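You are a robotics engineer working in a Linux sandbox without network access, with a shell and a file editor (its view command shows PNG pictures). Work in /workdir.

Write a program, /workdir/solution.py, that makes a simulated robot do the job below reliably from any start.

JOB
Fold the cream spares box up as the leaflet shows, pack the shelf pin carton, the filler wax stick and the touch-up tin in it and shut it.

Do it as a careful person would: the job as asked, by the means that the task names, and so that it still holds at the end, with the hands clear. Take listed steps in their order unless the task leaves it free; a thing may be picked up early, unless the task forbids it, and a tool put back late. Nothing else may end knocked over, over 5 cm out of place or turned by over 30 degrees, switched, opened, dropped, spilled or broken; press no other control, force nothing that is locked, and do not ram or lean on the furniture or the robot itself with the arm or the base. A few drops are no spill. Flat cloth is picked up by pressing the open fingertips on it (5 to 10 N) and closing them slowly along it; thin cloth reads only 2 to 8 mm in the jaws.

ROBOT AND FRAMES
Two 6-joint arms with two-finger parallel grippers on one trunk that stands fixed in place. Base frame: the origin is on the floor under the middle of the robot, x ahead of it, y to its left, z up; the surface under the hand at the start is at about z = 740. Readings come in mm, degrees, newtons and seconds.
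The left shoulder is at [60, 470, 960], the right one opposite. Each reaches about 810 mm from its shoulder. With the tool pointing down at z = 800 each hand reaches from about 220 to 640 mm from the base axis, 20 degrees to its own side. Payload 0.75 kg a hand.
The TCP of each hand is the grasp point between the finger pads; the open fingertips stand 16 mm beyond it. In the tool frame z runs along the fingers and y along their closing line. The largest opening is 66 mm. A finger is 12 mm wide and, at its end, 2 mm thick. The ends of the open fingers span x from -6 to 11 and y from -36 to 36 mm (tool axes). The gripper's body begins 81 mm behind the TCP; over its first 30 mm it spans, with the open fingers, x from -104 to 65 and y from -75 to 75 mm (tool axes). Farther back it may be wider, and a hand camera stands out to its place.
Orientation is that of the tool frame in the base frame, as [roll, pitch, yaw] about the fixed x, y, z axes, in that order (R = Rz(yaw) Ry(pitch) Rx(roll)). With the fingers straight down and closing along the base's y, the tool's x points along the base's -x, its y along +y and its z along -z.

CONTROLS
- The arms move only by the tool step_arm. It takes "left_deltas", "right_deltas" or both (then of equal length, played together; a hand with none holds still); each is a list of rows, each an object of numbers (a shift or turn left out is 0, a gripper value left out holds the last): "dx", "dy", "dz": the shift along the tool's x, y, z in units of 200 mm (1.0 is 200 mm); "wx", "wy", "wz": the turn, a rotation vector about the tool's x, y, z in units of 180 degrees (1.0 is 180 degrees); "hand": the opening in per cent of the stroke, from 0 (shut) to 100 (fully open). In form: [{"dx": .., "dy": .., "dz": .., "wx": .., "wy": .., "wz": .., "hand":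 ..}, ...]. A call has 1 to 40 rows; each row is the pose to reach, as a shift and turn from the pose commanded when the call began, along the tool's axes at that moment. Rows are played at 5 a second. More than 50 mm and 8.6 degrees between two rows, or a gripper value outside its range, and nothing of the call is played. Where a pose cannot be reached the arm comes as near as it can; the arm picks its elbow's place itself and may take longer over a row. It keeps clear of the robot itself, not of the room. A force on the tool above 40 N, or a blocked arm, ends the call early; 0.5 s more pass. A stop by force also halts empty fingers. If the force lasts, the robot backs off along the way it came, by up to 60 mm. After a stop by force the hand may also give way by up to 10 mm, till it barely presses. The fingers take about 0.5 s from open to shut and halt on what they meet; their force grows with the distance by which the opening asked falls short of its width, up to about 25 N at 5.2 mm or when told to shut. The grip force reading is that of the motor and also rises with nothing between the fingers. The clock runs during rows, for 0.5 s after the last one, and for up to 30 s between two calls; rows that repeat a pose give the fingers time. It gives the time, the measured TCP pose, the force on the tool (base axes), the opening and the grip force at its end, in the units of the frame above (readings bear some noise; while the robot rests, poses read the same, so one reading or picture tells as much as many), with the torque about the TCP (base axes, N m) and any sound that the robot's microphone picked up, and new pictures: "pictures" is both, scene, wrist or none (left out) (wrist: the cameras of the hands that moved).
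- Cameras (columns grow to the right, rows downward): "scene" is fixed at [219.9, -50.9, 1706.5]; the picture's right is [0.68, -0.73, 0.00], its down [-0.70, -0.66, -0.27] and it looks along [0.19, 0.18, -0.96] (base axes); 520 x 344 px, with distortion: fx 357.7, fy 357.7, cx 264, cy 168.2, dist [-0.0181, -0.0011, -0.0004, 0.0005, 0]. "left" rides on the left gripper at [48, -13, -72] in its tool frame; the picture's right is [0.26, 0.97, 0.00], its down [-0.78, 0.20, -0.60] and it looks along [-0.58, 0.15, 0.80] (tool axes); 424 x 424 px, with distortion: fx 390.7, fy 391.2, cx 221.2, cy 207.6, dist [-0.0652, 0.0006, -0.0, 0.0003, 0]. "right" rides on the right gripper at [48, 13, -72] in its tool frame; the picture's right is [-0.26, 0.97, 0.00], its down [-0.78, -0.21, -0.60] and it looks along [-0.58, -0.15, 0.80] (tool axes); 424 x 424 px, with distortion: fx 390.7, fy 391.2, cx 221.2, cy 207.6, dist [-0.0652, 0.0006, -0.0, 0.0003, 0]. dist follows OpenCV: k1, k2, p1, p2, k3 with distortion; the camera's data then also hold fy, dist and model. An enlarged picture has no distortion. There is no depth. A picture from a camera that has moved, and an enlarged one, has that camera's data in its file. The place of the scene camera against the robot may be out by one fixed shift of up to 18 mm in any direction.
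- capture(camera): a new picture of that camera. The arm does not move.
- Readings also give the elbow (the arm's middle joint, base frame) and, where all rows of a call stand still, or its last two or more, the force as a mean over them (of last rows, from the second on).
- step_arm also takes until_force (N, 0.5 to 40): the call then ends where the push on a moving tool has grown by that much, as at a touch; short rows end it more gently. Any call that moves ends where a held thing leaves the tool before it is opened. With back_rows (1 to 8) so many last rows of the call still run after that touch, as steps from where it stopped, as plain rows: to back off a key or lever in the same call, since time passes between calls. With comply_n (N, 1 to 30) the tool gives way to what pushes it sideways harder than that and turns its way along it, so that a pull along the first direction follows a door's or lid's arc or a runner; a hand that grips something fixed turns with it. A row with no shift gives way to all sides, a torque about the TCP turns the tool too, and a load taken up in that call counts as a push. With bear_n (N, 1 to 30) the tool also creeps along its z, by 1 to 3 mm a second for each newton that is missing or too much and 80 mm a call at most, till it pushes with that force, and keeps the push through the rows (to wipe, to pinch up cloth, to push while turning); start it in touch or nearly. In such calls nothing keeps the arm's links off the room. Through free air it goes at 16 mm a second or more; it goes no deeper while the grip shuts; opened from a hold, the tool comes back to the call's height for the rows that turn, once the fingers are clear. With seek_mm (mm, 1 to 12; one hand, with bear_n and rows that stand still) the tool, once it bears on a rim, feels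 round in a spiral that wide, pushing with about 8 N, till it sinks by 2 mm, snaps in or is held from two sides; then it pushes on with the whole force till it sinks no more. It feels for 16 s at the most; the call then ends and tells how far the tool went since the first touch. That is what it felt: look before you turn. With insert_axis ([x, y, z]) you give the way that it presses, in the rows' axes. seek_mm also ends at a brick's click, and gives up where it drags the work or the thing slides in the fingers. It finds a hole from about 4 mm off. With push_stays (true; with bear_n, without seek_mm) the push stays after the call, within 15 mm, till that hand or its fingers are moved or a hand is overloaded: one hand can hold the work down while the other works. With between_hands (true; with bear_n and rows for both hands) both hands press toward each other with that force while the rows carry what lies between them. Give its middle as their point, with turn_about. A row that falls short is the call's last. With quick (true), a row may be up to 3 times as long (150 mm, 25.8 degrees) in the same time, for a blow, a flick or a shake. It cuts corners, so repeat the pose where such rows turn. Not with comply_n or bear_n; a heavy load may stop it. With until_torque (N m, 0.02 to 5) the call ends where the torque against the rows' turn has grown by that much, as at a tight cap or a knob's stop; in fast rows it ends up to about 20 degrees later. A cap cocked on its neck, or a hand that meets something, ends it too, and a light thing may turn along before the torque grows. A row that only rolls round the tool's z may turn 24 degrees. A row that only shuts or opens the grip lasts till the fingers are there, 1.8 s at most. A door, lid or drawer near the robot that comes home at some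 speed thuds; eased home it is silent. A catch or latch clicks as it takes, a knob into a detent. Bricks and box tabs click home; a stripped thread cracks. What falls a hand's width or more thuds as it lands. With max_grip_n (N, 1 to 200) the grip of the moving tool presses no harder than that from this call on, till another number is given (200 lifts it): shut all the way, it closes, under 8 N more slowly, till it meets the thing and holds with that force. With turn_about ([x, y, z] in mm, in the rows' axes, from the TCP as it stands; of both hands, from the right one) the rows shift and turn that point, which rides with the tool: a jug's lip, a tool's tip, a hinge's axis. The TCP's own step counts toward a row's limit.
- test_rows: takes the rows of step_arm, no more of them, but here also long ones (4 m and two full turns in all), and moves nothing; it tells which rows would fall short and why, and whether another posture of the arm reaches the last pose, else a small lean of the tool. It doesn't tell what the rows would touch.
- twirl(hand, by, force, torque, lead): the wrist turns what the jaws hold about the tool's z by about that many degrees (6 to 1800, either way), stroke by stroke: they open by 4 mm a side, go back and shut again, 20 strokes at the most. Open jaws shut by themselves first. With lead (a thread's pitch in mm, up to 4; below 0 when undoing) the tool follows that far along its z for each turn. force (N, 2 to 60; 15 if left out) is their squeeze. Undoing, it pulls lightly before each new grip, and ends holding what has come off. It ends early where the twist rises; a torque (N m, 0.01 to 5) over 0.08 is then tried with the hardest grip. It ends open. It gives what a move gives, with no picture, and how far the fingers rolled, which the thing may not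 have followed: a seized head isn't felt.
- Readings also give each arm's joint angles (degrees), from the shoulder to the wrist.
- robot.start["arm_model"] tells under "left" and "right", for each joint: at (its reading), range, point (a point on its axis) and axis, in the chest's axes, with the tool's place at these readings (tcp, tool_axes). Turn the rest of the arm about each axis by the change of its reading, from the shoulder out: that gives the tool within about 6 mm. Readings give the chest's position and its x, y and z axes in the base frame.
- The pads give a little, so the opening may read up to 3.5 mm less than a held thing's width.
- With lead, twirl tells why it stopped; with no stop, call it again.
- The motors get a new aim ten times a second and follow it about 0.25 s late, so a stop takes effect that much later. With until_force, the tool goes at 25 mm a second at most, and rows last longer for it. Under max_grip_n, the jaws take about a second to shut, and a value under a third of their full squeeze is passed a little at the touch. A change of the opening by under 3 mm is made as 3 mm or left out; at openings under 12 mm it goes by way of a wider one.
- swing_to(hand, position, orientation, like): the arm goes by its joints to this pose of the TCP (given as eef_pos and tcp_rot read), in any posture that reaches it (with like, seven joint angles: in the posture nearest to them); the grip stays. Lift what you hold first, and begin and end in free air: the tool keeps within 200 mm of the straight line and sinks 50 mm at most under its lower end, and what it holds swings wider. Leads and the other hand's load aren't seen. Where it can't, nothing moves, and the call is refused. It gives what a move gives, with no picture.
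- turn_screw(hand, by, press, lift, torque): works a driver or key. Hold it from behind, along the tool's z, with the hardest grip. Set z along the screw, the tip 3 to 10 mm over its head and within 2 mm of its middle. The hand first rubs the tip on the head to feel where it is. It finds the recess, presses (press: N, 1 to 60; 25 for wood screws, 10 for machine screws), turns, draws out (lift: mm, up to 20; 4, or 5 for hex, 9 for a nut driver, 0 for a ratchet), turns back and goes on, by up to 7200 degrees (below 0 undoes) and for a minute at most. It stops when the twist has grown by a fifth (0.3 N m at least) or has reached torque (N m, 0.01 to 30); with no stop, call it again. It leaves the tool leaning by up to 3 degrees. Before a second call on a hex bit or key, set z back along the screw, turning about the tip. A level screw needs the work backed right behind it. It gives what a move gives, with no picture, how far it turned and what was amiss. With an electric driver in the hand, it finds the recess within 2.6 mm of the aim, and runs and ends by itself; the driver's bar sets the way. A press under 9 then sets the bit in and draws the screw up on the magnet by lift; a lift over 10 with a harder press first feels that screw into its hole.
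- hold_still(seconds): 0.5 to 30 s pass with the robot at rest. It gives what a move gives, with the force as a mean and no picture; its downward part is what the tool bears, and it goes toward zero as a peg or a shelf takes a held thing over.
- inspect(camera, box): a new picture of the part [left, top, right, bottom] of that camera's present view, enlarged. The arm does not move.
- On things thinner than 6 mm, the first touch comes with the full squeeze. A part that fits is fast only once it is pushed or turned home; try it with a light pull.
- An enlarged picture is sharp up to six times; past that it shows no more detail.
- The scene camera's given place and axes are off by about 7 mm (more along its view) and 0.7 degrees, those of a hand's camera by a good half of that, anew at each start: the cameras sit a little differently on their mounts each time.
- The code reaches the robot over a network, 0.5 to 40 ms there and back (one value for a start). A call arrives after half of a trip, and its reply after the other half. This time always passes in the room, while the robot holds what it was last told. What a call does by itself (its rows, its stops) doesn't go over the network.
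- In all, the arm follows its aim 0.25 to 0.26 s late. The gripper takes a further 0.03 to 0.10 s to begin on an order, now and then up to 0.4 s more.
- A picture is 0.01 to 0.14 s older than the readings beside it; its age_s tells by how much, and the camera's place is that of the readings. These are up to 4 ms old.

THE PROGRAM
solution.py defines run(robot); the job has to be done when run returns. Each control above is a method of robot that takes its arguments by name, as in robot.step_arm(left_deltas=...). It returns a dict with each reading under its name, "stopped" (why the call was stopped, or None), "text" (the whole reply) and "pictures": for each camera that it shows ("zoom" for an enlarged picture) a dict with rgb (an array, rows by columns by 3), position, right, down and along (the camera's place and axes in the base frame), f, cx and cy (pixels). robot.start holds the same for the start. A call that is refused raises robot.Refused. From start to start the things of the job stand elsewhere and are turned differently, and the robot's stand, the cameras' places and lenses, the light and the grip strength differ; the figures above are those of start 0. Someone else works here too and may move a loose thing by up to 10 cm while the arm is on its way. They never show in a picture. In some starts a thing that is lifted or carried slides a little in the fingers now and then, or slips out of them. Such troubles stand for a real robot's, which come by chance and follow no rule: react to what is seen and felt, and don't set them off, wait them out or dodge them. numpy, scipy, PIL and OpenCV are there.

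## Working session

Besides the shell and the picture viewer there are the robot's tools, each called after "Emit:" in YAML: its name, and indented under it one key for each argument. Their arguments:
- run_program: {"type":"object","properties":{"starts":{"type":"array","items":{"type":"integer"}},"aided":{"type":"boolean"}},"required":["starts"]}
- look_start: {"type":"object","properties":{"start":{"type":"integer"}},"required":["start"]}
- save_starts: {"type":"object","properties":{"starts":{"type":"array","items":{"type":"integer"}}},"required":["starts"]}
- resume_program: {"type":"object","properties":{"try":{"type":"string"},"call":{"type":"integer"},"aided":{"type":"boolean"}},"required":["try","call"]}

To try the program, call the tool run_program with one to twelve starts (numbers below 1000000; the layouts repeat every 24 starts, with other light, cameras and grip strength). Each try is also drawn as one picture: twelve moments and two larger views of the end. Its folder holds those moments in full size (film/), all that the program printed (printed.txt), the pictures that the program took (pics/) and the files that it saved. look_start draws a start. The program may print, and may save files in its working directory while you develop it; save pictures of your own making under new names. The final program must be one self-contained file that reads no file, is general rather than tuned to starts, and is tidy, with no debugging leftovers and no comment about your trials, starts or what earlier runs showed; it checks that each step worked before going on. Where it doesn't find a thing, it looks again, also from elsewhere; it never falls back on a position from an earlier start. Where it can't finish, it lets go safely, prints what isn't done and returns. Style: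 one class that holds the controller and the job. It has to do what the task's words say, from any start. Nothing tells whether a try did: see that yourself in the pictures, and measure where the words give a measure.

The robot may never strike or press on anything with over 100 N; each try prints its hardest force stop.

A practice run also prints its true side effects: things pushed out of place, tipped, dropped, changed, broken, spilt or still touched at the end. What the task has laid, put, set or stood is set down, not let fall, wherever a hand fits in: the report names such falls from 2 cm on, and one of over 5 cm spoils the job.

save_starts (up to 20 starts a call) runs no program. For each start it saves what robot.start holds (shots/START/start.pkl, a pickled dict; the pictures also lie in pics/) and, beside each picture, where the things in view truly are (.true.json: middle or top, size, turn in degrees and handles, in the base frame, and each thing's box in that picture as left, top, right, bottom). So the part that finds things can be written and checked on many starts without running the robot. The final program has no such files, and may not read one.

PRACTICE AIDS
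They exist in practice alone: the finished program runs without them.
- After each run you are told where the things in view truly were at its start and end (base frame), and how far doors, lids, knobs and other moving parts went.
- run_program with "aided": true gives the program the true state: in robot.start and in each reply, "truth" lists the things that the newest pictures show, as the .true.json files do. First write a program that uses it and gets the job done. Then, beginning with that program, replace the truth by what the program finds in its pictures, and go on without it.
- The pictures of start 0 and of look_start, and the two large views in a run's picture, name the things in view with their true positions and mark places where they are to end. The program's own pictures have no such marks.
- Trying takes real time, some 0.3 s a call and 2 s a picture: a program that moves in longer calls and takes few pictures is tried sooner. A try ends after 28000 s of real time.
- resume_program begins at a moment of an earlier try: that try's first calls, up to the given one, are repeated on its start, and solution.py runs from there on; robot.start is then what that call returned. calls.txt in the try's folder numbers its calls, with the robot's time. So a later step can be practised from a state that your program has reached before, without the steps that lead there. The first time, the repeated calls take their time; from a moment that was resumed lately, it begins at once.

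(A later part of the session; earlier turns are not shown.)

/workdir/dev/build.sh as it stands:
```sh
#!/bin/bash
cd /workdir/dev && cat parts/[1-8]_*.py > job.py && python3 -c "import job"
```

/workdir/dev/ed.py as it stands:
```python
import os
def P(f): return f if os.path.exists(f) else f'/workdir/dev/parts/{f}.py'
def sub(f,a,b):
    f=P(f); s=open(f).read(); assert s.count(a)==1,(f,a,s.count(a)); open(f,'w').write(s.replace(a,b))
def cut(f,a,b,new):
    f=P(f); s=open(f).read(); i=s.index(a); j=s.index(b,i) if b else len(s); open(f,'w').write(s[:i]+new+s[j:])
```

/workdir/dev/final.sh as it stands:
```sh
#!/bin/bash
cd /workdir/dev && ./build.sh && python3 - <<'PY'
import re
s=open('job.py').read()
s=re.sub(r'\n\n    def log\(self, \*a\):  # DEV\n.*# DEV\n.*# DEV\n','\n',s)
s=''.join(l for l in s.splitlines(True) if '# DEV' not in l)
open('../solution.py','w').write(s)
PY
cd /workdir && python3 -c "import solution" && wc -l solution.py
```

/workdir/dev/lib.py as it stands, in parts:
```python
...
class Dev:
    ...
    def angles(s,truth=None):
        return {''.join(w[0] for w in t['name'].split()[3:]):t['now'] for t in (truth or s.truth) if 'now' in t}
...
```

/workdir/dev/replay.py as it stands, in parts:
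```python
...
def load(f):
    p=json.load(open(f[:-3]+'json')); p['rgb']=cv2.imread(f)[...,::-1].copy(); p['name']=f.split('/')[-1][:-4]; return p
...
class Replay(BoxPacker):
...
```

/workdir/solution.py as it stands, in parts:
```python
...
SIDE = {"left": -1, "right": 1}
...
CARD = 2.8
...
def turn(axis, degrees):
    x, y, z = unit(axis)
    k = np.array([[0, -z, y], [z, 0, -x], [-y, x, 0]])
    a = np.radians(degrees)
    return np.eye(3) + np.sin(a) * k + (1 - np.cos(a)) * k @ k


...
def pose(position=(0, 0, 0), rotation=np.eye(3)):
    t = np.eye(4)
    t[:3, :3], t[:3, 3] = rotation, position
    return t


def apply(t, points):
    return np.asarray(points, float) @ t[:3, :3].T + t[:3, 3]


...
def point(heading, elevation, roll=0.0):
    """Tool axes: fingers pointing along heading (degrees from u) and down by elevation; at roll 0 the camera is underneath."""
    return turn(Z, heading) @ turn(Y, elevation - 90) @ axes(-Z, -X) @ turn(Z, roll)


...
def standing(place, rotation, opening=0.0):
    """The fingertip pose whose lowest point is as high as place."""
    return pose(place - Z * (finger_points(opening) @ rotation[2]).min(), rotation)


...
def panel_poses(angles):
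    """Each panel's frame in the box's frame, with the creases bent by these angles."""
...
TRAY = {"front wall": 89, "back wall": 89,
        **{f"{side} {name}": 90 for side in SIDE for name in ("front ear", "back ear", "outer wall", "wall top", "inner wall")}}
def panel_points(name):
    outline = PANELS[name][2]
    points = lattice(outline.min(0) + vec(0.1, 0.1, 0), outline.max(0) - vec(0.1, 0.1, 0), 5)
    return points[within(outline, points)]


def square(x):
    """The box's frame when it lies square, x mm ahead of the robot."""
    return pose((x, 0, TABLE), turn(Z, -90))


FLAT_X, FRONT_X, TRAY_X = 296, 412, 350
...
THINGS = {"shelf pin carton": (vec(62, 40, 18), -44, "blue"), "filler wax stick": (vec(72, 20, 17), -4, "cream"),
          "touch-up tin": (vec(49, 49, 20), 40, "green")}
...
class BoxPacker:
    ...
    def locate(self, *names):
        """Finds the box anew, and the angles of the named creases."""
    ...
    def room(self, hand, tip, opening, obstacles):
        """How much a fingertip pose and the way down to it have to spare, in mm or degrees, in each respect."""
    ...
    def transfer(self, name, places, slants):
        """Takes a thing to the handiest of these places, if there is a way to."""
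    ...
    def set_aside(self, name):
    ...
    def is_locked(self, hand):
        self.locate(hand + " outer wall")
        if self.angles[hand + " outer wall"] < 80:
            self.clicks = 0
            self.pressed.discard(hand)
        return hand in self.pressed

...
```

```bash
cd /workdir/dev; cat > t_plan5.py <<'E'
from replay import *
s=Replay('/workdir/runs/102_start36023')
np.set_printoptions(suppress=True,linewidth=200,precision=0)
s.angles={**dict.fromkeys(s.angles,0.),**TRAY}
cloud=np.vstack([apply(f, panel_points(p)) for p, f in panel_poses(s.angles).items()]); t=cKDTree(cloud[cloud[:,2]>CARD])
for far in (520,):
  s.far=far
  for n in THINGS:
    place=pose((THINGS[n][1], 4, CARD), turn(Z, 90)); w=THINGS[n][0][1]
    tip=place@standing(4*Z,point(0,72,180),w+24)
    for h in SIDE:
      for extra in (0,45*SIDE[h],-45*SIDE[h]):
        R=[]
        for a in range(0,360,45):
            for yaw in(-4.7,4.7):
                s.box=square(TRAY_X)@pose(14*turn(Z,a)@X+extra*X,turn(Z,yaw)); R.append(s.room(h,tip,w+4,t))
        print(n[:6],h,extra,np.min(R,0))
E
python t_plan5.py; cat ../runs/*/log.txt | grep -E 'is_packed/locate|is_square/locate' | grep -oE 'LID=[-0-9]+/[-0-9]+' | sort | uniq -c; python - <<'E'
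import glob,pickle,sys,collections
sys.path.insert(0,'/workdir/dev')
import harness
class U(pickle.Unpickler):
    def find_class(s,m,n):
        try: return super().find_class(m,n)
        except Exception: return Exception
o=[]
for f in sorted(glob.glob('/workdir/runs/*/ck_*_s1[5-9]_*.pkl')):
    try: d=U(open(f,'rb')).load()
    except Exception as e: continue
    o.append((round(d['angles']['lid']),round(d['known'].get('lid',99))))
print(collections.Counter(o))
E
```

```text
shelf  left 0 [ 87. 275. 230. 139.  74. 146. 141.  60. 106.  20.  82. 191.  72. 265.  26.  10. 149.  10.]
shelf  left -45 [126. 236. 227. 134.  86. 144. 135.  60. 108.  26.  71. 194.  78. 264.  20.  10. 149.  10.]
shelf  left 45 [ 47. 315. 232. 145.  59. 148. 148.  59. 103.  12.  95. 189.  64. 267.  33.  10. 149.  10.]
shelf  right 0 [  5. 351. 235. 152.  38. 150. 155.  59. 102.   2. 108. 188.  53. 269.  40.  10. 149.  10.]
shelf  right 45 [ 45. 310. 233. 145.  58. 149. 147.  60. 104.  12.  93. 190.  64. 268.  32.  10. 149.  10.]
shelf  right -45 [-37. 393. 237. 163.   4. 152. 166.  54. 101. -14. 130. 186.  37. 273.  51.  10. 149.  10.]
filler left 0 [ 50. 309. 232. 144.  60. 148. 147.  60. 104.  13.  93. 190.  65. 267.  32.  10. 153.  35.]
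filler left -45 [ 90. 269. 230. 138.  75. 146. 140.  61. 106.  20.  80. 192.  72. 266.  25.  10. 153.  35.]
filler left 45 [  9. 350. 235. 152.  40. 150. 155.  59. 102.   3. 108. 188.  55. 269.  40.  10. 153.  35.]
filler right 0 [ 42. 316. 233. 146.  57. 149. 148.  60. 104.  12.  95. 189.  63. 267.  33.  10. 153.  35.]
filler right 45 [ 82. 276. 230. 139.  72. 147. 141.  61. 106.  19.  82. 191.  71. 266.  26.  10. 153.  35.]
filler right -45 [  1. 357. 235. 153.  35. 151. 156.  58. 102.   1. 111. 188.  52. 269.  41.  10. 153.  35.]
touch- left 0 [  8. 348. 235. 151.  40. 150. 154.  59. 102.   3. 107. 188.  55. 269.  39.  10. 149.   9.]
touch- left -45 [ 49. 307. 233. 144.  60. 148. 147.  60. 104.  13.  92. 190.  65. 268.  32.  10. 149.   9.]
touch- left 45 [-33. 389. 237. 162.   4. 152. 165.  55. 101. -14. 128. 186.  37. 272.  50.  10. 149.   9.]
touch- right 0 [ 83. 279. 230. 140.  72. 146. 142.  60. 105.  19.  83. 191.  71. 266.  27.  10. 149.   9.]
touch- right 45 [123. 239. 227. 134.  85. 144. 136.  60. 108.  25.  72. 193.  78. 264.  21.  10. 149.   9.]
touch- right -45 [ 43. 319. 233. 146.  57. 149. 148.  59. 103.  12.  96. 189.  63. 267.  33.  10. 149.   9.]
      3 LID=-7/-0
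      1 LID=-8/-0
Counter({(0, 0): 138, (1, 0): 5, (-1, 0): 4, (-1, -1): 3, (1, 1): 2, (-7, 0): 2, (-2, 0): 2})
```

```bash
cd /workdir/dev; cp -r parts parts_101; python - <<'E'
from ed import sub
sub('7_fold','''    def is_locked(self, hand):
        self.locate(hand + " outer wall")
        if self.angles[hand + " outer wall"] < 80:
            self.clicks = 0
            self.pressed.discard(hand)
        return hand in self.pressed
''','''    def is_locked(self, hand):
        """Only its tabs keep a side from springing open, and they hold it square."""
        wall = hand + " outer wall"
        self.locate(wall)
        if self.angles[wall] < 80:
            self.clicks = 0
            self.pressed.discard(hand)
        else:
            self.angles[wall] = TRAY[wall]
        return hand in self.pressed
''')
sub('6_things','''        if not (self.transfer(name, [place], [(18, 0)]) or self.set_aside(name)):''','''        if not (any(self.transfer(name, [place], [(tilt, 0)]) for tilt in (18, 25)) or self.set_aside(name)):''')
sub('8_run','''                straighten,
                *[("pack the " + n, partial(self.pack, n), partial(self.is_packed, n)) for n in THINGS],
''','''                *[step for n in THINGS
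                  for step in (straighten, ("pack the " + n, partial(self.pack, n), partial(self.is_packed, n)))],
''')
E
./final.sh; cp ../solution.py final_104.py; diff final_101.py final_104.py
```

```text
1615 solution.py
1184c1184
<         if not (self.transfer(name, [place], [(18, 0)]) or self.set_aside(name)):
---
>         if not (any(self.transfer(name, [place], [(tilt, 0)]) for tilt in (18, 25)) or self.set_aside(name)):
1460,1461c1460,1463
<         self.locate(hand + " outer wall")
<         if self.angles[hand + " outer wall"] < 80:
---
>         """Only its tabs keep a side from springing open, and they hold it square."""
>         wall = hand + " outer wall"
>         self.locate(wall)
>         if self.angles[wall] < 80:
1463a1466,1467
>         else:
>             self.angles[wall] = TRAY[wall]
1575,1576c1579,1580
<                 straighten,
<                 *[("pack the " + n, partial(self.pack, n), partial(self.is_packed, n)) for n in THINGS],
---
>                 *[step for n in THINGS
>                   for step in (straighten, ("pack the " + n, partial(self.pack, n), partial(self.is_packed, n)))],
```

Emit:
run_program:
  starts: [36023,48000,48001,48002,48003,48004,48005,48006,48007,48008,48009,48010]

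```text
start 36023: the program ran to its end; ended at 1444 s after 955 calls; force stops 0; side effects: none; picture: runs/104_start36023/film.png
truly, at the start (base frame, mm): cream spares box middle [315.0, 25.0, 741.0], turned -122.0 degrees; shelf pin carton middle [257.0, 312.0, 749.0], turned -82.0 degrees; cream spares box inside top [319.0, 23.0, 743.0], turned -122.0 degrees; filler wax stick middle [343.0, 335.0, 748.0], turned 14.0 degrees; touch-up tin middle [301.0, -244.0, 750.0], turned 160.0 degrees; cream spares box left front ear middle [306.0, 165.0, 741.0], turned to -0.0 degrees (shut 90.0, open 0.0); cream spares box left inner wall middle [418.0, 186.0, 741.0], turned to 0.0 degrees (shut 90.0, open 0.0); cream spares box left wall top middle [400.0, 158.0, 741.0], turned to 0.0 degrees (shut 90.0, open 0.0); cream spares box right outer wall middle [249.0, -80.0, 741.0], turned to -0.0 degrees (shut 90.0, open 0.0); cream spares box left outer wall middle [382.0, 129.0, 741.0], turned to -0.0 degrees (shut 90.0, open 0.0); cream spares box right back ear middle [324.0, -116.0, 741.0], turned to 0.0 degrees (shut 90.0, open 0.0); cream spares box right wall top middle [230.0, -108.0, 741.0], turned to 0.0 degrees (shut 90.0, open 0.0); cream spares box right front ear middle [184.0, -26.0, 741.0], turned to -0.0 degrees (shut 90.0, open 0.0); cream spares box back wall middle [387.0, -21.0, 741.0], turned to -0.0 degrees (shut 90.0, open 0.0); cream spares box front wall middle [244.0, 70.0, 741.0], turned to 0.0 degrees (shut 90.0, open 0.0); cream spares box right inner wall middle [213.0, -136.0, 741.0], turned to 0.0 degrees (shut 90.0, open 0.0)
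truly, at the end (base frame, mm): cream spares box middle [337.0, -6.0, 741.0], turned -89.0 degrees; cream spares box right wall top middle [339.0, -96.0, 803.0], turned to 87.2 degrees (shut 90.0, open 0.0); cream spares box left wall top middle [336.0, 84.0, 803.0], turned to 87.1 degrees (shut 90.0, open 0.0); cream spares box right outer wall middle [339.0, -100.0, 772.0], turned to 89.6 degrees (shut 90.0, open 0.0); cream spares box right inner wall middle [338.0, -93.0, 773.0], turned to 92.1 degrees (shut 90.0, open 0.0); cream spares box right lid wing middle [340.0, -88.0, 778.0], turned to 91.2 degrees (shut 90.0, open 0.0); cream spares box left outer wall middle [336.0, 87.0, 772.0], turned to 89.6 degrees (shut 90.0, open 0.0); cream spares box left inner wall middle [337.0, 80.0, 773.0], turned to 92.2 degrees (shut 90.0, open 0.0); cream spares box left lid wing middle [338.0, 75.0, 778.0], turned to 91.6 degrees (shut 90.0, open 0.0); cream spares box left front ear middle [306.0, 83.0, 771.0], turned to 89.5 degrees (shut 90.0, open 0.0); cream spares box lid middle [338.0, -6.0, 800.0], turned to 91.5 degrees (shut 90.0, open 0.0); cream spares box back wall middle [391.0, -6.0, 772.0], turned to 91.1 degrees (shut 90.0, open 0.0); cream spares box tuck flap middle [286.0, -7.0, 771.0], turned to 88.1 degrees (shut 90.0, open 0.0); cream spares box front wall middle [283.0, -7.0, 772.0], turned to 89.4 degrees (shut 90.0, open 0.0)
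truly, parts that move: cream spares box left front ear turns from 90 (shut) to 0 (open) degrees: -0 at the start, -27.9 to 172 on the way, 89.5 at the end; cream spares box left inner wall turns from 90 (shut) to 0 (open) degrees: 0 at the start, 0 to 109.7 on the way, 92.2 at the end; cream spares box left wall top turns from 90 (shut) to 0 (open) degrees: 0 at the start, 0 to 93.9 on the way, 87.1 at the end; cream spares box right outer wall turns from 90 (shut) to 0 (open) degrees: -0 at the start, -0 to 90.4 on the way, 89.6 at the end; cream spares box left outer wall turns from 90 (shut) to 0 (open) degrees: -0 at the start, -0 to 91.3 on the way, 89.6 at the end; cream spares box right back ear turns from 90 (shut) to 0 (open) degrees: 0 at the start, -0.1 to 172 on the way, 90 at the end; cream spares box right wall top turns from 90 (shut) to 0 (open) degrees: 0 at the start, 0 to 98 on the way, 87.2 at the end; cream spares box right front ear turns from 90 (shut) to 0 (open) degrees: -0 at the start, -27.9 to 167.3 on the way, 90 at the end
The box is folded, packed and shut.

start 48000: the program ran to its end; ended at 1450 s after 1082 calls; force stops 0; side effects: none; picture: runs/104_start48000/film.png
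truly, at the start (base frame, mm): cream spares box middle [347.0, 104.0, 741.0], turned -108.0 degrees; shelf pin carton middle [426.0, 428.0, 749.0], turned -161.0 degrees; cream spares box inside top [351.0, 103.0, 743.0], turned -108.0 degrees; filler wax stick middle [529.0, 356.0, 748.0], turned -90.0 degrees; touch-up tin middle [528.0, -197.0, 750.0], turned 102.0 degrees; cream spares box right outer wall middle [309.0, -14.0, 741.0], turned to -0.0 degrees (shut 90.0, open 0.0); cream spares box right front ear middle [233.0, 21.0, 741.0], turned to -0.0 degrees (shut 90.0, open 0.0); cream spares box right wall top middle [299.0, -46.0, 741.0], turned to 0.0 degrees (shut 90.0, open 0.0); cream spares box right inner wall middle [289.0, -78.0, 741.0], turned to 0.0 degrees (shut 90.0, open 0.0); cream spares box right back ear middle [392.0, -29.0, 741.0], turned to 0.0 degrees (shut 90.0, open 0.0); cream spares box front wall middle [267.0, 130.0, 741.0], turned to 0.0 degrees (shut 90.0, open 0.0); cream spares box left inner wall middle [405.0, 286.0, 741.0], turned to 0.0 degrees (shut 90.0, open 0.0); cream spares box left wall top middle [395.0, 255.0, 741.0], turned to 0.0 degrees (shut 90.0, open 0.0); cream spares box left front ear middle [302.0, 238.0, 741.0], turned to -0.0 degrees (shut 90.0, open 0.0); cream spares box left outer wall middle [384.0, 222.0, 741.0], turned to -0.0 degrees (shut 90.0, open 0.0); cream spares box back wall middle [428.0, 79.0, 741.0], turned to -0.0 degrees (shut 90.0, open 0.0)
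truly, at the end (base frame, mm): cream spares box middle [353.0, 5.0, 741.0], turned -92.0 degrees; shelf pin carton middle [358.0, 47.0, 752.0], turned -2.0 degrees; cream spares box inside top [357.0, 4.0, 743.0], turned -92.0 degrees; filler wax stick middle [356.0, 5.0, 751.0], turned -3.0 degrees; touch-up tin middle [486.0, -307.0, 750.0], turned 123.0 degrees; cream spares box left lid wing middle [412.0, 106.0, 855.0], turned to 0.0 degrees (shut 90.0, open 0.0); cream spares box right lid wing middle [403.0, -102.0, 855.0], turned to 0.0 degrees (shut 90.0, open 0.0); cream spares box left wall top middle [357.0, 95.0, 803.0], turned to 86.7 degrees (shut 90.0, open 0.0); cream spares box right wall top middle [349.0, -86.0, 803.0], turned to 87.8 degrees (shut 90.0, open 0.0); cream spares box left outer wall middle [357.0, 98.0, 772.0], turned to 89.5 degrees (shut 90.0, open 0.0); cream spares box left back ear middle [387.0, 93.0, 771.0], turned to 89.5 degrees (shut 90.0, open 0.0); cream spares box left inner wall middle [356.0, 91.0, 773.0], turned to 92.6 degrees (shut 90.0, open 0.0); cream spares box left front ear middle [326.0, 96.0, 771.0], turned to 89.5 degrees (shut 90.0, open 0.0); cream spares box right outer wall middle [349.0, -89.0, 772.0], turned to 89.5 degrees (shut 90.0, open 0.0); cream spares box tuck flap middle [409.0, 2.0, 934.0], turned to -0.0 degrees (shut 90.0, open 0.0); cream spares box right back ear middle [379.0, -87.0, 771.0], turned to 89.5 degrees (shut 90.0, open 0.0)
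truly, parts that move: cream spares box right outer wall turns from 90 (shut) to 0 (open) degrees: -0 at the start, -0 to 90.5 on the way, 89.5 at the end; cream spares box right front ear turns from 90 (shut) to 0 (open) degrees: -0 at the start, -25.9 to 164.3 on the way, 89.5 at the end; cream spares box right wall top turns from 90 (shut) to 0 (open) degrees: 0 at the start, 0 to 98.7 on the way, 87.8 at the end; cream spares box right inner wall turns from 90 (shut) to 0 (open) degrees: 0 at the start, 0 to 107.8 on the way, 91.5 at the end; cream spares box right back ear turns from 90 (shut) to 0 (open) degrees: 0 at the start, 0 to 172 on the way, 89.5 at the end; cream spares box front wall turns from 90 (shut) to 0 (open) degrees: 0 at the start, 0 to 145.7 on the way, 89.3 at the end; cream spares box left inner wall turns from 90 (shut) to 0 (open) degrees: 0 at the start, 0 to 108.7 on the way, 92.6 at the end; cream spares box left wall top turns from 90 (shut) to 0 (open) degrees: 0 at the start, 0 to 96.7 on the way, 86.7 at the end
Trouble while trying to pack the filler wax stick: the filler wax stick is nowhere to be seen
Trouble while trying to pack the filler wax stick: the filler wax stick is nowhere to be seen
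Trouble while trying to pack the filler wax stick: the filler wax stick is nowhere to be seen
Trouble while trying to pack the filler wax stick: the filler wax stick is nowhere to be seen
Trouble while trying to pack the filler wax stick: the filler wax stick is nowhere to be seen
Stopped: could not pack the filler wax stick. Not done: pack the filler wax stick; straighten the box; pack the touch-up tin; straighten the box; fold the tuck flap; fold the left lid wing; fold the right lid wing; straighten the box; tuck the lid in; press the lid shut.

start 48001: the program ran to its end; ended at 1450 s after 953 calls; force stops 0; side effects: none; picture: runs/104_start48001/film.png
truly, at the start (base frame, mm): cream spares box middle [375.0, 33.0, 741.0], turned -123.0 degrees; shelf pin carton middle [594.0, 129.0, 749.0], turned 63.0 degrees; cream spares box inside top [379.0, 31.0, 743.0], turned -123.0 degrees; filler wax stick middle [305.0, 233.0, 748.0], turned 97.0 degrees; touch-up tin middle [497.0, -361.0, 750.0], turned 95.0 degrees; cream spares box left front ear middle [368.0, 173.0, 741.0], turned to -0.0 degrees (shut 90.0, open 0.0); cream spares box front wall middle [305.0, 79.0, 741.0], turned to 0.0 degrees (shut 90.0, open 0.0); cream spares box left outer wall middle [443.0, 136.0, 741.0], turned to -0.0 degrees (shut 90.0, open 0.0); cream spares box left wall top middle [462.0, 165.0, 741.0], turned to 0.0 degrees (shut 90.0, open 0.0); cream spares box right back ear middle [383.0, -108.0, 741.0], turned to 0.0 degrees (shut 90.0, open 0.0); cream spares box right outer wall middle [307.0, -71.0, 741.0], turned to -0.0 degrees (shut 90.0, open 0.0); cream spares box left inner wall middle [480.0, 193.0, 741.0], turned to 0.0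 degrees (shut 90.0, open 0.0); cream spares box right front ear middle [244.0, -17.0, 741.0], turned to -0.0 degrees (shut 90.0, open 0.0); cream spares box right lid wing middle [459.0, -147.0, 741.0], turned to 0.0 degrees (shut 90.0, open 0.0); cream spares box left back ear middle [507.0, 82.0, 741.0], turned to 0.0 degrees (shut 90.0, open 0.0); cream spares box back wall middle [446.0, -14.0, 741.0], turned to -0.0 degrees (shut 90.0, open 0.0)
truly, at the end (base frame, mm): cream spares box middle [342.0, 3.0, 741.0], turned -94.0 degrees; cream spares box left wall top middle [348.0, 93.0, 803.0], turned to 86.4 degrees (shut 90.0, open 0.0); cream spares box right wall top middle [336.0, -87.0, 803.0], turned to 88.0 degrees (shut 90.0, open 0.0); cream spares box left outer wall middle [348.0, 97.0, 772.0], turned to 89.6 degrees (shut 90.0, open 0.0); cream spares box left inner wall middle [348.0, 89.0, 773.0], turned to 92.9 degrees (shut 90.0, open 0.0); cream spares box left front ear middle [318.0, 95.0, 771.0], turned to 89.5 degrees (shut 90.0, open 0.0); cream spares box left lid wing middle [349.0, 84.0, 778.0], turned to 92.4 degrees (shut 90.0, open 0.0); cream spares box right outer wall middle [336.0, -90.0, 772.0], turned to 89.6 degrees (shut 90.0, open 0.0); cream spares box right inner wall middle [337.0, -83.0, 773.0], turned to 91.3 degrees (shut 90.0, open 0.0); cream spares box right lid wing middle [338.0, -78.0, 778.0], turned to 92.3 degrees (shut 90.0, open 0.0); cream spares box lid middle [343.0, 3.0, 800.0], turned to 91.5 degrees (shut 90.0, open 0.0); cream spares box back wall middle [396.0, 0.0, 772.0], turned to 91.1 degrees (shut 90.0, open 0.0); cream spares box front wall middle [288.0, 7.0, 772.0], turned to 89.3 degrees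 (shut 90.0, open 0.0); cream spares box tuck flap middle [291.0, 7.0, 771.0], turned to 88.1 degrees (shut 90.0, open 0.0)
truly, parts that move: cream spares box left front ear turns from 90 (shut) to 0 (open) degrees: -0 at the start, -27 to 171.4 on the way, 89.5 at the end; cream spares box front wall turns from 90 (shut) to 0 (open) degrees: 0 at the start, 0 to 146.1 on the way, 89.3 at the end; cream spares box left outer wall turns from 90 (shut) to 0 (open) degrees: -0 at the start, -0 to 91.8 on the way, 89.6 at the end; cream spares box left wall top turns from 90 (shut) to 0 (open) degrees: 0 at the start, 0 to 91.5 on the way, 86.4 at the end; cream spares box right back ear turns from 90 (shut) to 0 (open) degrees: 0 at the start, -0.1 to 172 on the way, 90.1 at the end; cream spares box right outer wall turns from 90 (shut) to 0 (open) degrees: -0 at the start, -0.1 to 90.5 on the way, 89.6 at the end; cream spares box left inner wall turns from 90 (shut) to 0 (open) degrees: 0 at the start, 0 to 109.8 on the way, 92.9 at the end; cream spares box right front ear turns from 90 (shut) to 0 (open) degrees: -0 at the start, -27 to 164.9 on the way, 90 at the end
The box is folded, packed and shut.

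start 48002: the program ran to its end; ended at 1448 s after 980 calls; force stops 0; side effects: none; picture: runs/104_start48002/film.png
truly, at the start (base frame, mm): cream spares box middle [359.0, -124.0, 741.0], turned -93.0 degrees; shelf pin carton middle [513.0, 173.0, 749.0], turned -159.0 degrees; cream spares box inside top [363.0, -124.0, 743.0], turned -93.0 degrees; filler wax stick middle [388.0, 208.0, 748.0], turned 42.0 degrees; touch-up tin middle [410.0, -448.0, 750.0], turned -55.0 degrees; cream spares box right back ear middle [436.0, -242.0, 741.0], turned to 0.0 degrees (shut 90.0, open 0.0); cream spares box left inner wall middle [369.0, 67.0, 741.0], turned to 0.0 degrees (shut 90.0, open 0.0); cream spares box left wall top middle [367.0, 33.0, 741.0], turned to 0.0 degrees (shut 90.0, open 0.0); cream spares box right outer wall middle [352.0, -248.0, 741.0], turned to -0.0 degrees (shut 90.0, open 0.0); cream spares box right wall top middle [351.0, -282.0, 741.0], turned to 0.0 degrees (shut 90.0, open 0.0); cream spares box right inner wall middle [349.0, -315.0, 741.0], turned to 0.0 degrees (shut 90.0, open 0.0); cream spares box left outer wall middle [365.0, 0.0, 741.0], turned to -0.0 degrees (shut 90.0, open 0.0); cream spares box right lid wing middle [521.0, -237.0, 741.0], turned to 0.0 degrees (shut 90.0, open 0.0); cream spares box left front ear middle [282.0, -6.0, 741.0], turned to -0.0 degrees (shut 90.0, open 0.0); cream spares box back wall middle [443.0, -129.0, 741.0], turned to -0.0 degrees (shut 90.0, open 0.0); cream spares box left back ear middle [448.0, -15.0, 741.0], turned to 0.0 degrees (shut 90.0, open 0.0)
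truly, at the end (base frame, mm): cream spares box middle [342.0, -2.0, 741.0], turned -93.0 degrees; cream spares box left wall top middle [347.0, 88.0, 803.0], turned to 86.7 degrees (shut 90.0, open 0.0); cream spares box right wall top middle [337.0, -92.0, 802.0], turned to 93.7 degrees (shut 90.0, open 0.0); cream spares box left outer wall middle [347.0, 91.0, 772.0], turned to 89.6 degrees (shut 90.0, open 0.0); cream spares box right outer wall middle [336.0, -95.0, 772.0], turned to 89.6 degrees (shut 90.0, open 0.0); cream spares box left inner wall middle [347.0, 84.0, 773.0], turned to 92.7 degrees (shut 90.0, open 0.0); cream spares box left front ear middle [317.0, 90.0, 771.0], turned to 89.5 degrees (shut 90.0, open 0.0); cream spares box left lid wing middle [348.0, 79.0, 778.0], turned to 91.8 degrees (shut 90.0, open 0.0); cream spares box right lid wing middle [338.0, -83.0, 778.0], turned to 91.8 degrees (shut 90.0, open 0.0); cream spares box right inner wall middle [337.0, -88.0, 772.0], turned to 85.6 degrees (shut 90.0, open 0.0); cream spares box right front ear middle [306.0, -90.0, 771.0], turned to 90.0 degrees (shut 90.0, open 0.0); cream spares box lid middle [342.0, -2.0, 800.0], turned to 91.5 degrees (shut 90.0, open 0.0); cream spares box back wall middle [395.0, -5.0, 772.0], turned to 91.1 degrees (shut 90.0, open 0.0); cream spares box front wall middle [288.0, 1.0, 772.0], turned to 89.4 degrees (shut 90.0, open 0.0); cream spares box tuck flap middle [291.0, 1.0, 771.0], turned to 88.1 degrees (shut 90.0, open 0.0)
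truly, parts that move: cream spares box right back ear turns from 90 (shut) to 0 (open) degrees: 0 at the start, 0 to 172 on the way, 90 at the end; cream spares box left inner wall turns from 90 (shut) to 0 (open) degrees: 0 at the start, 0 to 109.8 on the way, 92.7 at the end; cream spares box left wall top turns from 90 (shut) to 0 (open) degrees: 0 at the start, 0 to 97.8 on the way, 86.7 at the end; cream spares box right outer wall turns from 90 (shut) to 0 (open) degrees: -0 at the start, -0 to 90.4 on the way, 89.6 at the end; cream spares box right wall top turns from 90 (shut) to 0 (open) degrees: 0 at the start, -0.1 to 98.1 on the way, 93.7 at the end; cream spares box right inner wall turns from 90 (shut) to 0 (open) degrees: 0 at the start, 0 to 108.4 on the way, 85.6 at the end; cream spares box left outer wall turns from 90 (shut) to 0 (open) degrees: -0 at the start, -0 to 90.7 on the way, 89.6 at the end; cream spares box right lid wing turns from 90 (shut) to 0 (open) degrees: 0 at the start, 0 to 154.7 on the way, 91.8 at the end
The box is folded, packed and shut.

start 48003: the program ran to its end; ended at 1336 s after 895 calls; force stops 0; side effects: none; picture: runs/104_start48003/film.png
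truly, at the start (base frame, mm): cream spares box middle [297.0, -77.0, 741.0], turned -63.0 degrees; shelf pin carton middle [399.0, 189.0, 749.0], turned 141.0 degrees; cream spares box inside top [300.0, -75.0, 743.0], turned -63.0 degrees; filler wax stick middle [425.0, 324.0, 748.0], turned 144.0 degrees; touch-up tin middle [287.0, -371.0, 750.0], turned -156.0 degrees; cream spares box left back ear middle [319.0, 62.0, 741.0], turned to 0.0 degrees (shut 90.0, open 0.0); cream spares box left lid wing middle [399.0, 93.0, 741.0], turned to 0.0 degrees (shut 90.0, open 0.0); cream spares box left wall top middle [225.0, 64.0, 741.0], turned to 0.0 degrees (shut 90.0, open 0.0); cream spares box left inner wall middle [210.0, 94.0, 741.0], turned to 0.0 degrees (shut 90.0, open 0.0); cream spares box left outer wall middle [240.0, 34.0, 741.0], turned to -0.0 degrees (shut 90.0, open 0.0); cream spares box right outer wall middle [353.0, -187.0, 741.0], turned to -0.0 degrees (shut 90.0, open 0.0); cream spares box lid middle [446.0, -1.0, 741.0], turned to -0.0 degrees (shut 90.0, open 0.0); cream spares box back wall middle [372.0, -38.0, 741.0], turned to -0.0 degrees (shut 90.0, open 0.0); cream spares box right front ear middle [274.0, -216.0, 741.0], turned to -0.0 degrees (shut 90.0, open 0.0); cream spares box right wall top middle [368.0, -217.0, 741.0], turned to 0.0 degrees (shut 90.0, open 0.0); cream spares box front wall middle [222.0, -115.0, 741.0], turned to 0.0 degrees (shut 90.0, open 0.0)
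truly, at the end (base frame, mm): cream spares box middle [355.0, 0.0, 742.0], turned -92.0 degrees; cream spares box left wall top middle [358.0, 90.0, 803.0], turned to 87.2 degrees (shut 90.0, open 0.0); cream spares box right wall top middle [352.0, -90.0, 802.0], turned to 94.9 degrees (shut 90.0, open 0.0); cream spares box left outer wall middle [358.0, 94.0, 772.0], turned to 89.6 degrees (shut 90.0, open 0.0); cream spares box left inner wall middle [358.0, 86.0, 773.0], turned to 92.2 degrees (shut 90.0, open 0.0); cream spares box right outer wall middle [352.0, -93.0, 772.0], turned to 89.6 degrees (shut 90.0, open 0.0); cream spares box left lid wing middle [359.0, 81.0, 778.0], turned to 91.9 degrees (shut 90.0, open 0.0); cream spares box left front ear middle [328.0, 91.0, 771.0], turned to 89.5 degrees (shut 90.0, open 0.0); cream spares box right inner wall middle [352.0, -87.0, 772.0], turned to 85.4 degrees (shut 90.0, open 0.0); cream spares box right lid wing middle [353.0, -81.0, 778.0], turned to 92.2 degrees (shut 90.0, open 0.0); cream spares box right front ear middle [321.0, -89.0, 771.0], turned to 89.5 degrees (shut 90.0, open 0.0); cream spares box lid middle [356.0, 0.0, 800.0], turned to 91.5 degrees (shut 90.0, open 0.0); cream spares box back wall middle [409.0, -2.0, 772.0], turned to 91.1 degrees (shut 90.0, open 0.0); cream spares box front wall middle [301.0, 2.0, 772.0], turned to 89.3 degrees (shut 90.0, open 0.0); cream spares box tuck flap middle [304.0, 2.0, 771.0], turned to 88.1 degrees (shut 90.0, open 0.0)
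truly, parts that move: cream spares box left back ear turns from 90 (shut) to 0 (open) degrees: 0 at the start, 0 to 172 on the way, 89.5 at the end; cream spares box left lid wing turns from 90 (shut) to 0 (open) degrees: 0 at the start, 0 to 154.8 on the way, 91.9 at the end; cream spares box left wall top turns from 90 (shut) to 0 (open) degrees: 0 at the start, 0 to 90.8 on the way, 87.2 at the end; cream spares box left inner wall turns from 90 (shut) to 0 (open) degrees: 0 at the start, 0 to 109.8 on the way, 92.2 at the end; cream spares box left outer wall turns from 90 (shut) to 0 (open) degrees: -0 at the start, -0 to 91 on the way, 89.6 at the end; cream spares box right outer wall turns from 90 (shut) to 0 (open) degrees: -0 at the start, -0 to 90.6 on the way, 89.6 at the end; cream spares box lid turns from 90 (shut) to 0 (open) degrees: -0 at the start, -1.5 to 91.5 on the way, 91.5 at the end; cream spares box back wall turns from 90 (shut) to 0 (open) degrees: -0 at the start, -0 to 91.1 on the way, 91.1 at the end
The box is folded, packed and shut.

start 48004: the program ran to its end; ended at 1426 s after 968 calls; force stops 0; side effects: none; picture: runs/104_start48004/film.png
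truly, at the start (base frame, mm): cream spares box middle [348.0, -80.0, 741.0], turned -79.0 degrees; shelf pin carton middle [372.0, 204.0, 749.0], turned 113.0 degrees; cream spares box inside top [352.0, -80.0, 743.0], turned -79.0 degrees; filler wax stick middle [564.0, 163.0, 748.0], turned -163.0 degrees; touch-up tin middle [463.0, -314.0, 750.0], turned 54.0 degrees; cream spares box right outer wall middle [371.0, -202.0, 741.0], turned to -0.0 degrees (shut 90.0, open 0.0); cream spares box right wall top middle [377.0, -236.0, 741.0], turned to 0.0 degrees (shut 90.0, open 0.0); cream spares box right back ear middle [451.0, -177.0, 741.0], turned to 0.0 degrees (shut 90.0, open 0.0); cream spares box right inner wall middle [384.0, -268.0, 741.0], turned to 0.0 degrees (shut 90.0, open 0.0); cream spares box right front ear middle [287.0, -208.0, 741.0], turned to -0.0 degrees (shut 90.0, open 0.0); cream spares box back wall middle [431.0, -65.0, 741.0], turned to -0.0 degrees (shut 90.0, open 0.0); cream spares box front wall middle [265.0, -96.0, 741.0], turned to 0.0 degrees (shut 90.0, open 0.0); cream spares box right lid wing middle [532.0, -152.0, 741.0], turned to 0.0 degrees (shut 90.0, open 0.0); cream spares box lid middle [512.0, -49.0, 741.0], turned to -0.0 degrees (shut 90.0, open 0.0); cream spares box left wall top middle [318.0, 75.0, 741.0], turned to 0.0 degrees (shut 90.0, open 0.0); cream spares box left inner wall middle [312.0, 107.0, 741.0], turned to 0.0 degrees (shut 90.0, open 0.0)
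truly, at the end (base frame, mm): cream spares box middle [343.0, 3.0, 742.0], turned -92.0 degrees; cream spares box left wall top middle [346.0, 93.0, 803.0], turned to 86.9 degrees (shut 90.0, open 0.0); cream spares box right wall top middle [340.0, -87.0, 802.0], turned to 94.9 degrees (shut 90.0, open 0.0); cream spares box left outer wall middle [346.0, 96.0, 772.0], turned to 89.6 degrees (shut 90.0, open 0.0); cream spares box right outer wall middle [339.0, -91.0, 772.0], turned to 89.6 degrees (shut 90.0, open 0.0); cream spares box left inner wall middle [346.0, 89.0, 773.0], turned to 92.4 degrees (shut 90.0, open 0.0); cream spares box left lid wing middle [347.0, 84.0, 778.0], turned to 91.7 degrees (shut 90.0, open 0.0); cream spares box left front ear middle [315.0, 94.0, 771.0], turned to 89.5 degrees (shut 90.0, open 0.0); cream spares box right inner wall middle [340.0, -84.0, 772.0], turned to 85.4 degrees (shut 90.0, open 0.0); cream spares box right lid wing middle [341.0, -78.0, 778.0], turned to 92.7 degrees (shut 90.0, open 0.0); cream spares box lid middle [343.0, 3.0, 800.0], turned to 91.5 degrees (shut 90.0, open 0.0); cream spares box back wall middle [396.0, 1.0, 772.0], turned to 91.1 degrees (shut 90.0, open 0.0); cream spares box front wall middle [288.0, 5.0, 772.0], turned to 89.3 degrees (shut 90.0, open 0.0); cream spares box tuck flap middle [291.0, 4.0, 771.0], turned to 88.1 degrees (shut 90.0, open 0.0)
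truly, parts that move: cream spares box right outer wall turns from 90 (shut) to 0 (open) degrees: -0 at the start, -0 to 90.4 on the way, 89.6 at the end; cream spares box right wall top turns from 90 (shut) to 0 (open) degrees: 0 at the start, -0.1 to 98 on the way, 94.9 at the end; cream spares box right back ear turns from 90 (shut) to 0 (open) degrees: 0 at the start, -0.1 to 172 on the way, 89.5 at the end; cream spares box right inner wall turns from 90 (shut) to 0 (open) degrees: 0 at the start, 0 to 108.5 on the way, 85.4 at the end; cream spares box right front ear turns from 90 (shut) to 0 (open) degrees: -0 at the start, -27.9 to 164.6 on the way, 89.5 at the end; cream spares box back wall turns from 90 (shut) to 0 (open) degrees: -0 at the start, -0 to 91.1 on the way, 91.1 at the end; cream spares box front wall turns from 90 (shut) to 0 (open) degrees: 0 at the start, 0 to 146.8 on the way, 89.3 at the end; cream spares box right lid wing turns from 90 (shut) to 0 (open) degrees: 0 at the start, 0 to 156.1 on the way, 92.7 at the end
Trouble while trying to move aside the filler wax stick: the thing slipped out of the fingers
The box is folded, packed and shut.

start 48005: the program ran to its end; ended at 1315 s after 874 calls; force stops 0; side effects: none; picture: runs/104_start48005/film.png
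truly, at the start (base frame, mm): cream spares box middle [311.0, 2.0, 741.0], turned -81.0 degrees; shelf pin carton middle [371.0, 314.0, 749.0], turned -5.0 degrees; cream spares box inside top [315.0, 3.0, 743.0], turned -81.0 degrees; filler wax stick middle [212.0, 380.0, 748.0], turned 9.0 degrees; touch-up tin middle [351.0, -403.0, 750.0], turned -131.0 degrees; cream spares box right outer wall middle [330.0, -120.0, 741.0], turned to -0.0 degrees (shut 90.0, open 0.0); cream spares box right back ear middle [410.0, -97.0, 741.0], turned to 0.0 degrees (shut 90.0, open 0.0); cream spares box back wall middle [395.0, 15.0, 741.0], turned to -0.0 degrees (shut 90.0, open 0.0); cream spares box right wall top middle [335.0, -154.0, 741.0], turned to 0.0 degrees (shut 90.0, open 0.0); cream spares box right front ear middle [246.0, -122.0, 741.0], turned to -0.0 degrees (shut 90.0, open 0.0); cream spares box front wall middle [228.0, -10.0, 741.0], turned to 0.0 degrees (shut 90.0, open 0.0); cream spares box right inner wall middle [340.0, -186.0, 741.0], turned to 0.0 degrees (shut 90.0, open 0.0); cream spares box right lid wing middle [493.0, -76.0, 741.0], turned to 0.0 degrees (shut 90.0, open 0.0); cream spares box lid middle [477.0, 28.0, 741.0], turned to -0.0 degrees (shut 90.0, open 0.0); cream spares box left back ear middle [376.0, 127.0, 741.0], turned to 0.0 degrees (shut 90.0, open 0.0); cream spares box left outer wall middle [292.0, 125.0, 741.0], turned to -0.0 degrees (shut 90.0, open 0.0)
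truly, at the end (base frame, mm): cream spares box middle [347.0, -2.0, 741.0], turned -93.0 degrees; cream spares box left wall top middle [351.0, 88.0, 803.0], turned to 87.4 degrees (shut 90.0, open 0.0); cream spares box right wall top middle [343.0, -93.0, 803.0], turned to 87.6 degrees (shut 90.0, open 0.0); cream spares box left outer wall middle [351.0, 91.0, 772.0], turned to 89.6 degrees (shut 90.0, open 0.0); cream spares box right outer wall middle [343.0, -96.0, 772.0], turned to 89.6 degrees (shut 90.0, open 0.0); cream spares box left inner wall middle [351.0, 84.0, 773.0], turned to 91.9 degrees (shut 90.0, open 0.0); cream spares box left lid wing middle [352.0, 78.0, 778.0], turned to 92.3 degrees (shut 90.0, open 0.0); cream spares box left front ear middle [320.0, 89.0, 771.0], turned to 89.5 degrees (shut 90.0, open 0.0); cream spares box right inner wall middle [343.0, -89.0, 773.0], turned to 91.7 degrees (shut 90.0, open 0.0); cream spares box right lid wing middle [344.0, -84.0, 778.0], turned to 91.5 degrees (shut 90.0, open 0.0); cream spares box right front ear middle [312.0, -91.0, 771.0], turned to 90.0 degrees (shut 90.0, open 0.0); cream spares box lid middle [347.0, -3.0, 800.0], turned to 91.5 degrees (shut 90.0, open 0.0); cream spares box back wall middle [400.0, -5.0, 772.0], turned to 91.0 degrees (shut 90.0, open 0.0); cream spares box tuck flap middle [296.0, 0.0, 771.0], turned to 88.1 degrees (shut 90.0, open 0.0); cream spares box front wall middle [293.0, 0.0, 772.0], turned to 89.3 degrees (shut 90.0, open 0.0)
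truly, parts that move: cream spares box right outer wall turns from 90 (shut) to 0 (open) degrees: -0 at the start, -0 to 90.4 on the way, 89.6 at the end; cream spares box right back ear turns from 90 (shut) to 0 (open) degrees: 0 at the start, 0 to 172 on the way, 90.1 at the end; cream spares box back wall turns from 90 (shut) to 0 (open) degrees: -0 at the start, -0 to 91.1 on the way, 91 at the end; cream spares box right wall top turns from 90 (shut) to 0 (open) degrees: 0 at the start, 0 to 98.1 on the way, 87.6 at the end; cream spares box right front ear turns from 90 (shut) to 0 (open) degrees: -0 at the start, -27.5 to 165.8 on the way, 90 at the end; cream spares box front wall turns from 90 (shut) to 0 (open) degrees: 0 at the start, 0 to 146.3 on the way, 89.3 at the end; cream spares box right inner wall turns from 90 (shut) to 0 (open) degrees: 0 at the start, 0 to 108.1 on the way, 91.7 at the end; cream spares box right lid wing turns from 90 (shut) to 0 (open) degrees: 0 at the start, 0 to 154.1 on the way, 91.5 at the end
Trouble while trying to pack the touch-up tin: the thing slipped out of the fingers
The box is folded, packed and shut.

start 48006: the program ran to its end; ended at 1355 s after 902 calls; force stops 0; side effects: none; picture: runs/104_start48006/film.png
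truly, at the start (base frame, mm): cream spares box middle [297.0, -8.0, 741.0], turned -99.0 degrees; shelf pin carton middle [319.0, 308.0, 749.0], turned 29.0 degrees; cream spares box inside top [301.0, -8.0, 743.0], turned -99.0 degrees; filler wax stick middle [430.0, 270.0, 748.0], turned -95.0 degrees; touch-up tin middle [326.0, -322.0, 750.0], turned 165.0 degrees; cream spares box left inner wall middle [325.0, 181.0, 741.0], turned to 0.0 degrees (shut 90.0, open 0.0); cream spares box right back ear middle [362.0, -133.0, 741.0], turned to 0.0 degrees (shut 90.0, open 0.0); cream spares box left wall top middle [320.0, 148.0, 741.0], turned to 0.0 degrees (shut 90.0, open 0.0); cream spares box back wall middle [381.0, -20.0, 741.0], turned to -0.0 degrees (shut 90.0, open 0.0); cream spares box right outer wall middle [278.0, -130.0, 741.0], turned to -0.0 degrees (shut 90.0, open 0.0); cream spares box left outer wall middle [315.0, 115.0, 741.0], turned to -0.0 degrees (shut 90.0, open 0.0); cream spares box left back ear middle [396.0, 92.0, 741.0], turned to 0.0 degrees (shut 90.0, open 0.0); cream spares box right wall top middle [273.0, -164.0, 741.0], turned to 0.0 degrees (shut 90.0, open 0.0); cream spares box right lid wing middle [447.0, -136.0, 741.0], turned to 0.0 degrees (shut 90.0, open 0.0); cream spares box lid middle [463.0, -33.0, 741.0], turned to -0.0 degrees (shut 90.0, open 0.0); cream spares box right inner wall middle [268.0, -197.0, 741.0], turned to 0.0 degrees (shut 90.0, open 0.0)
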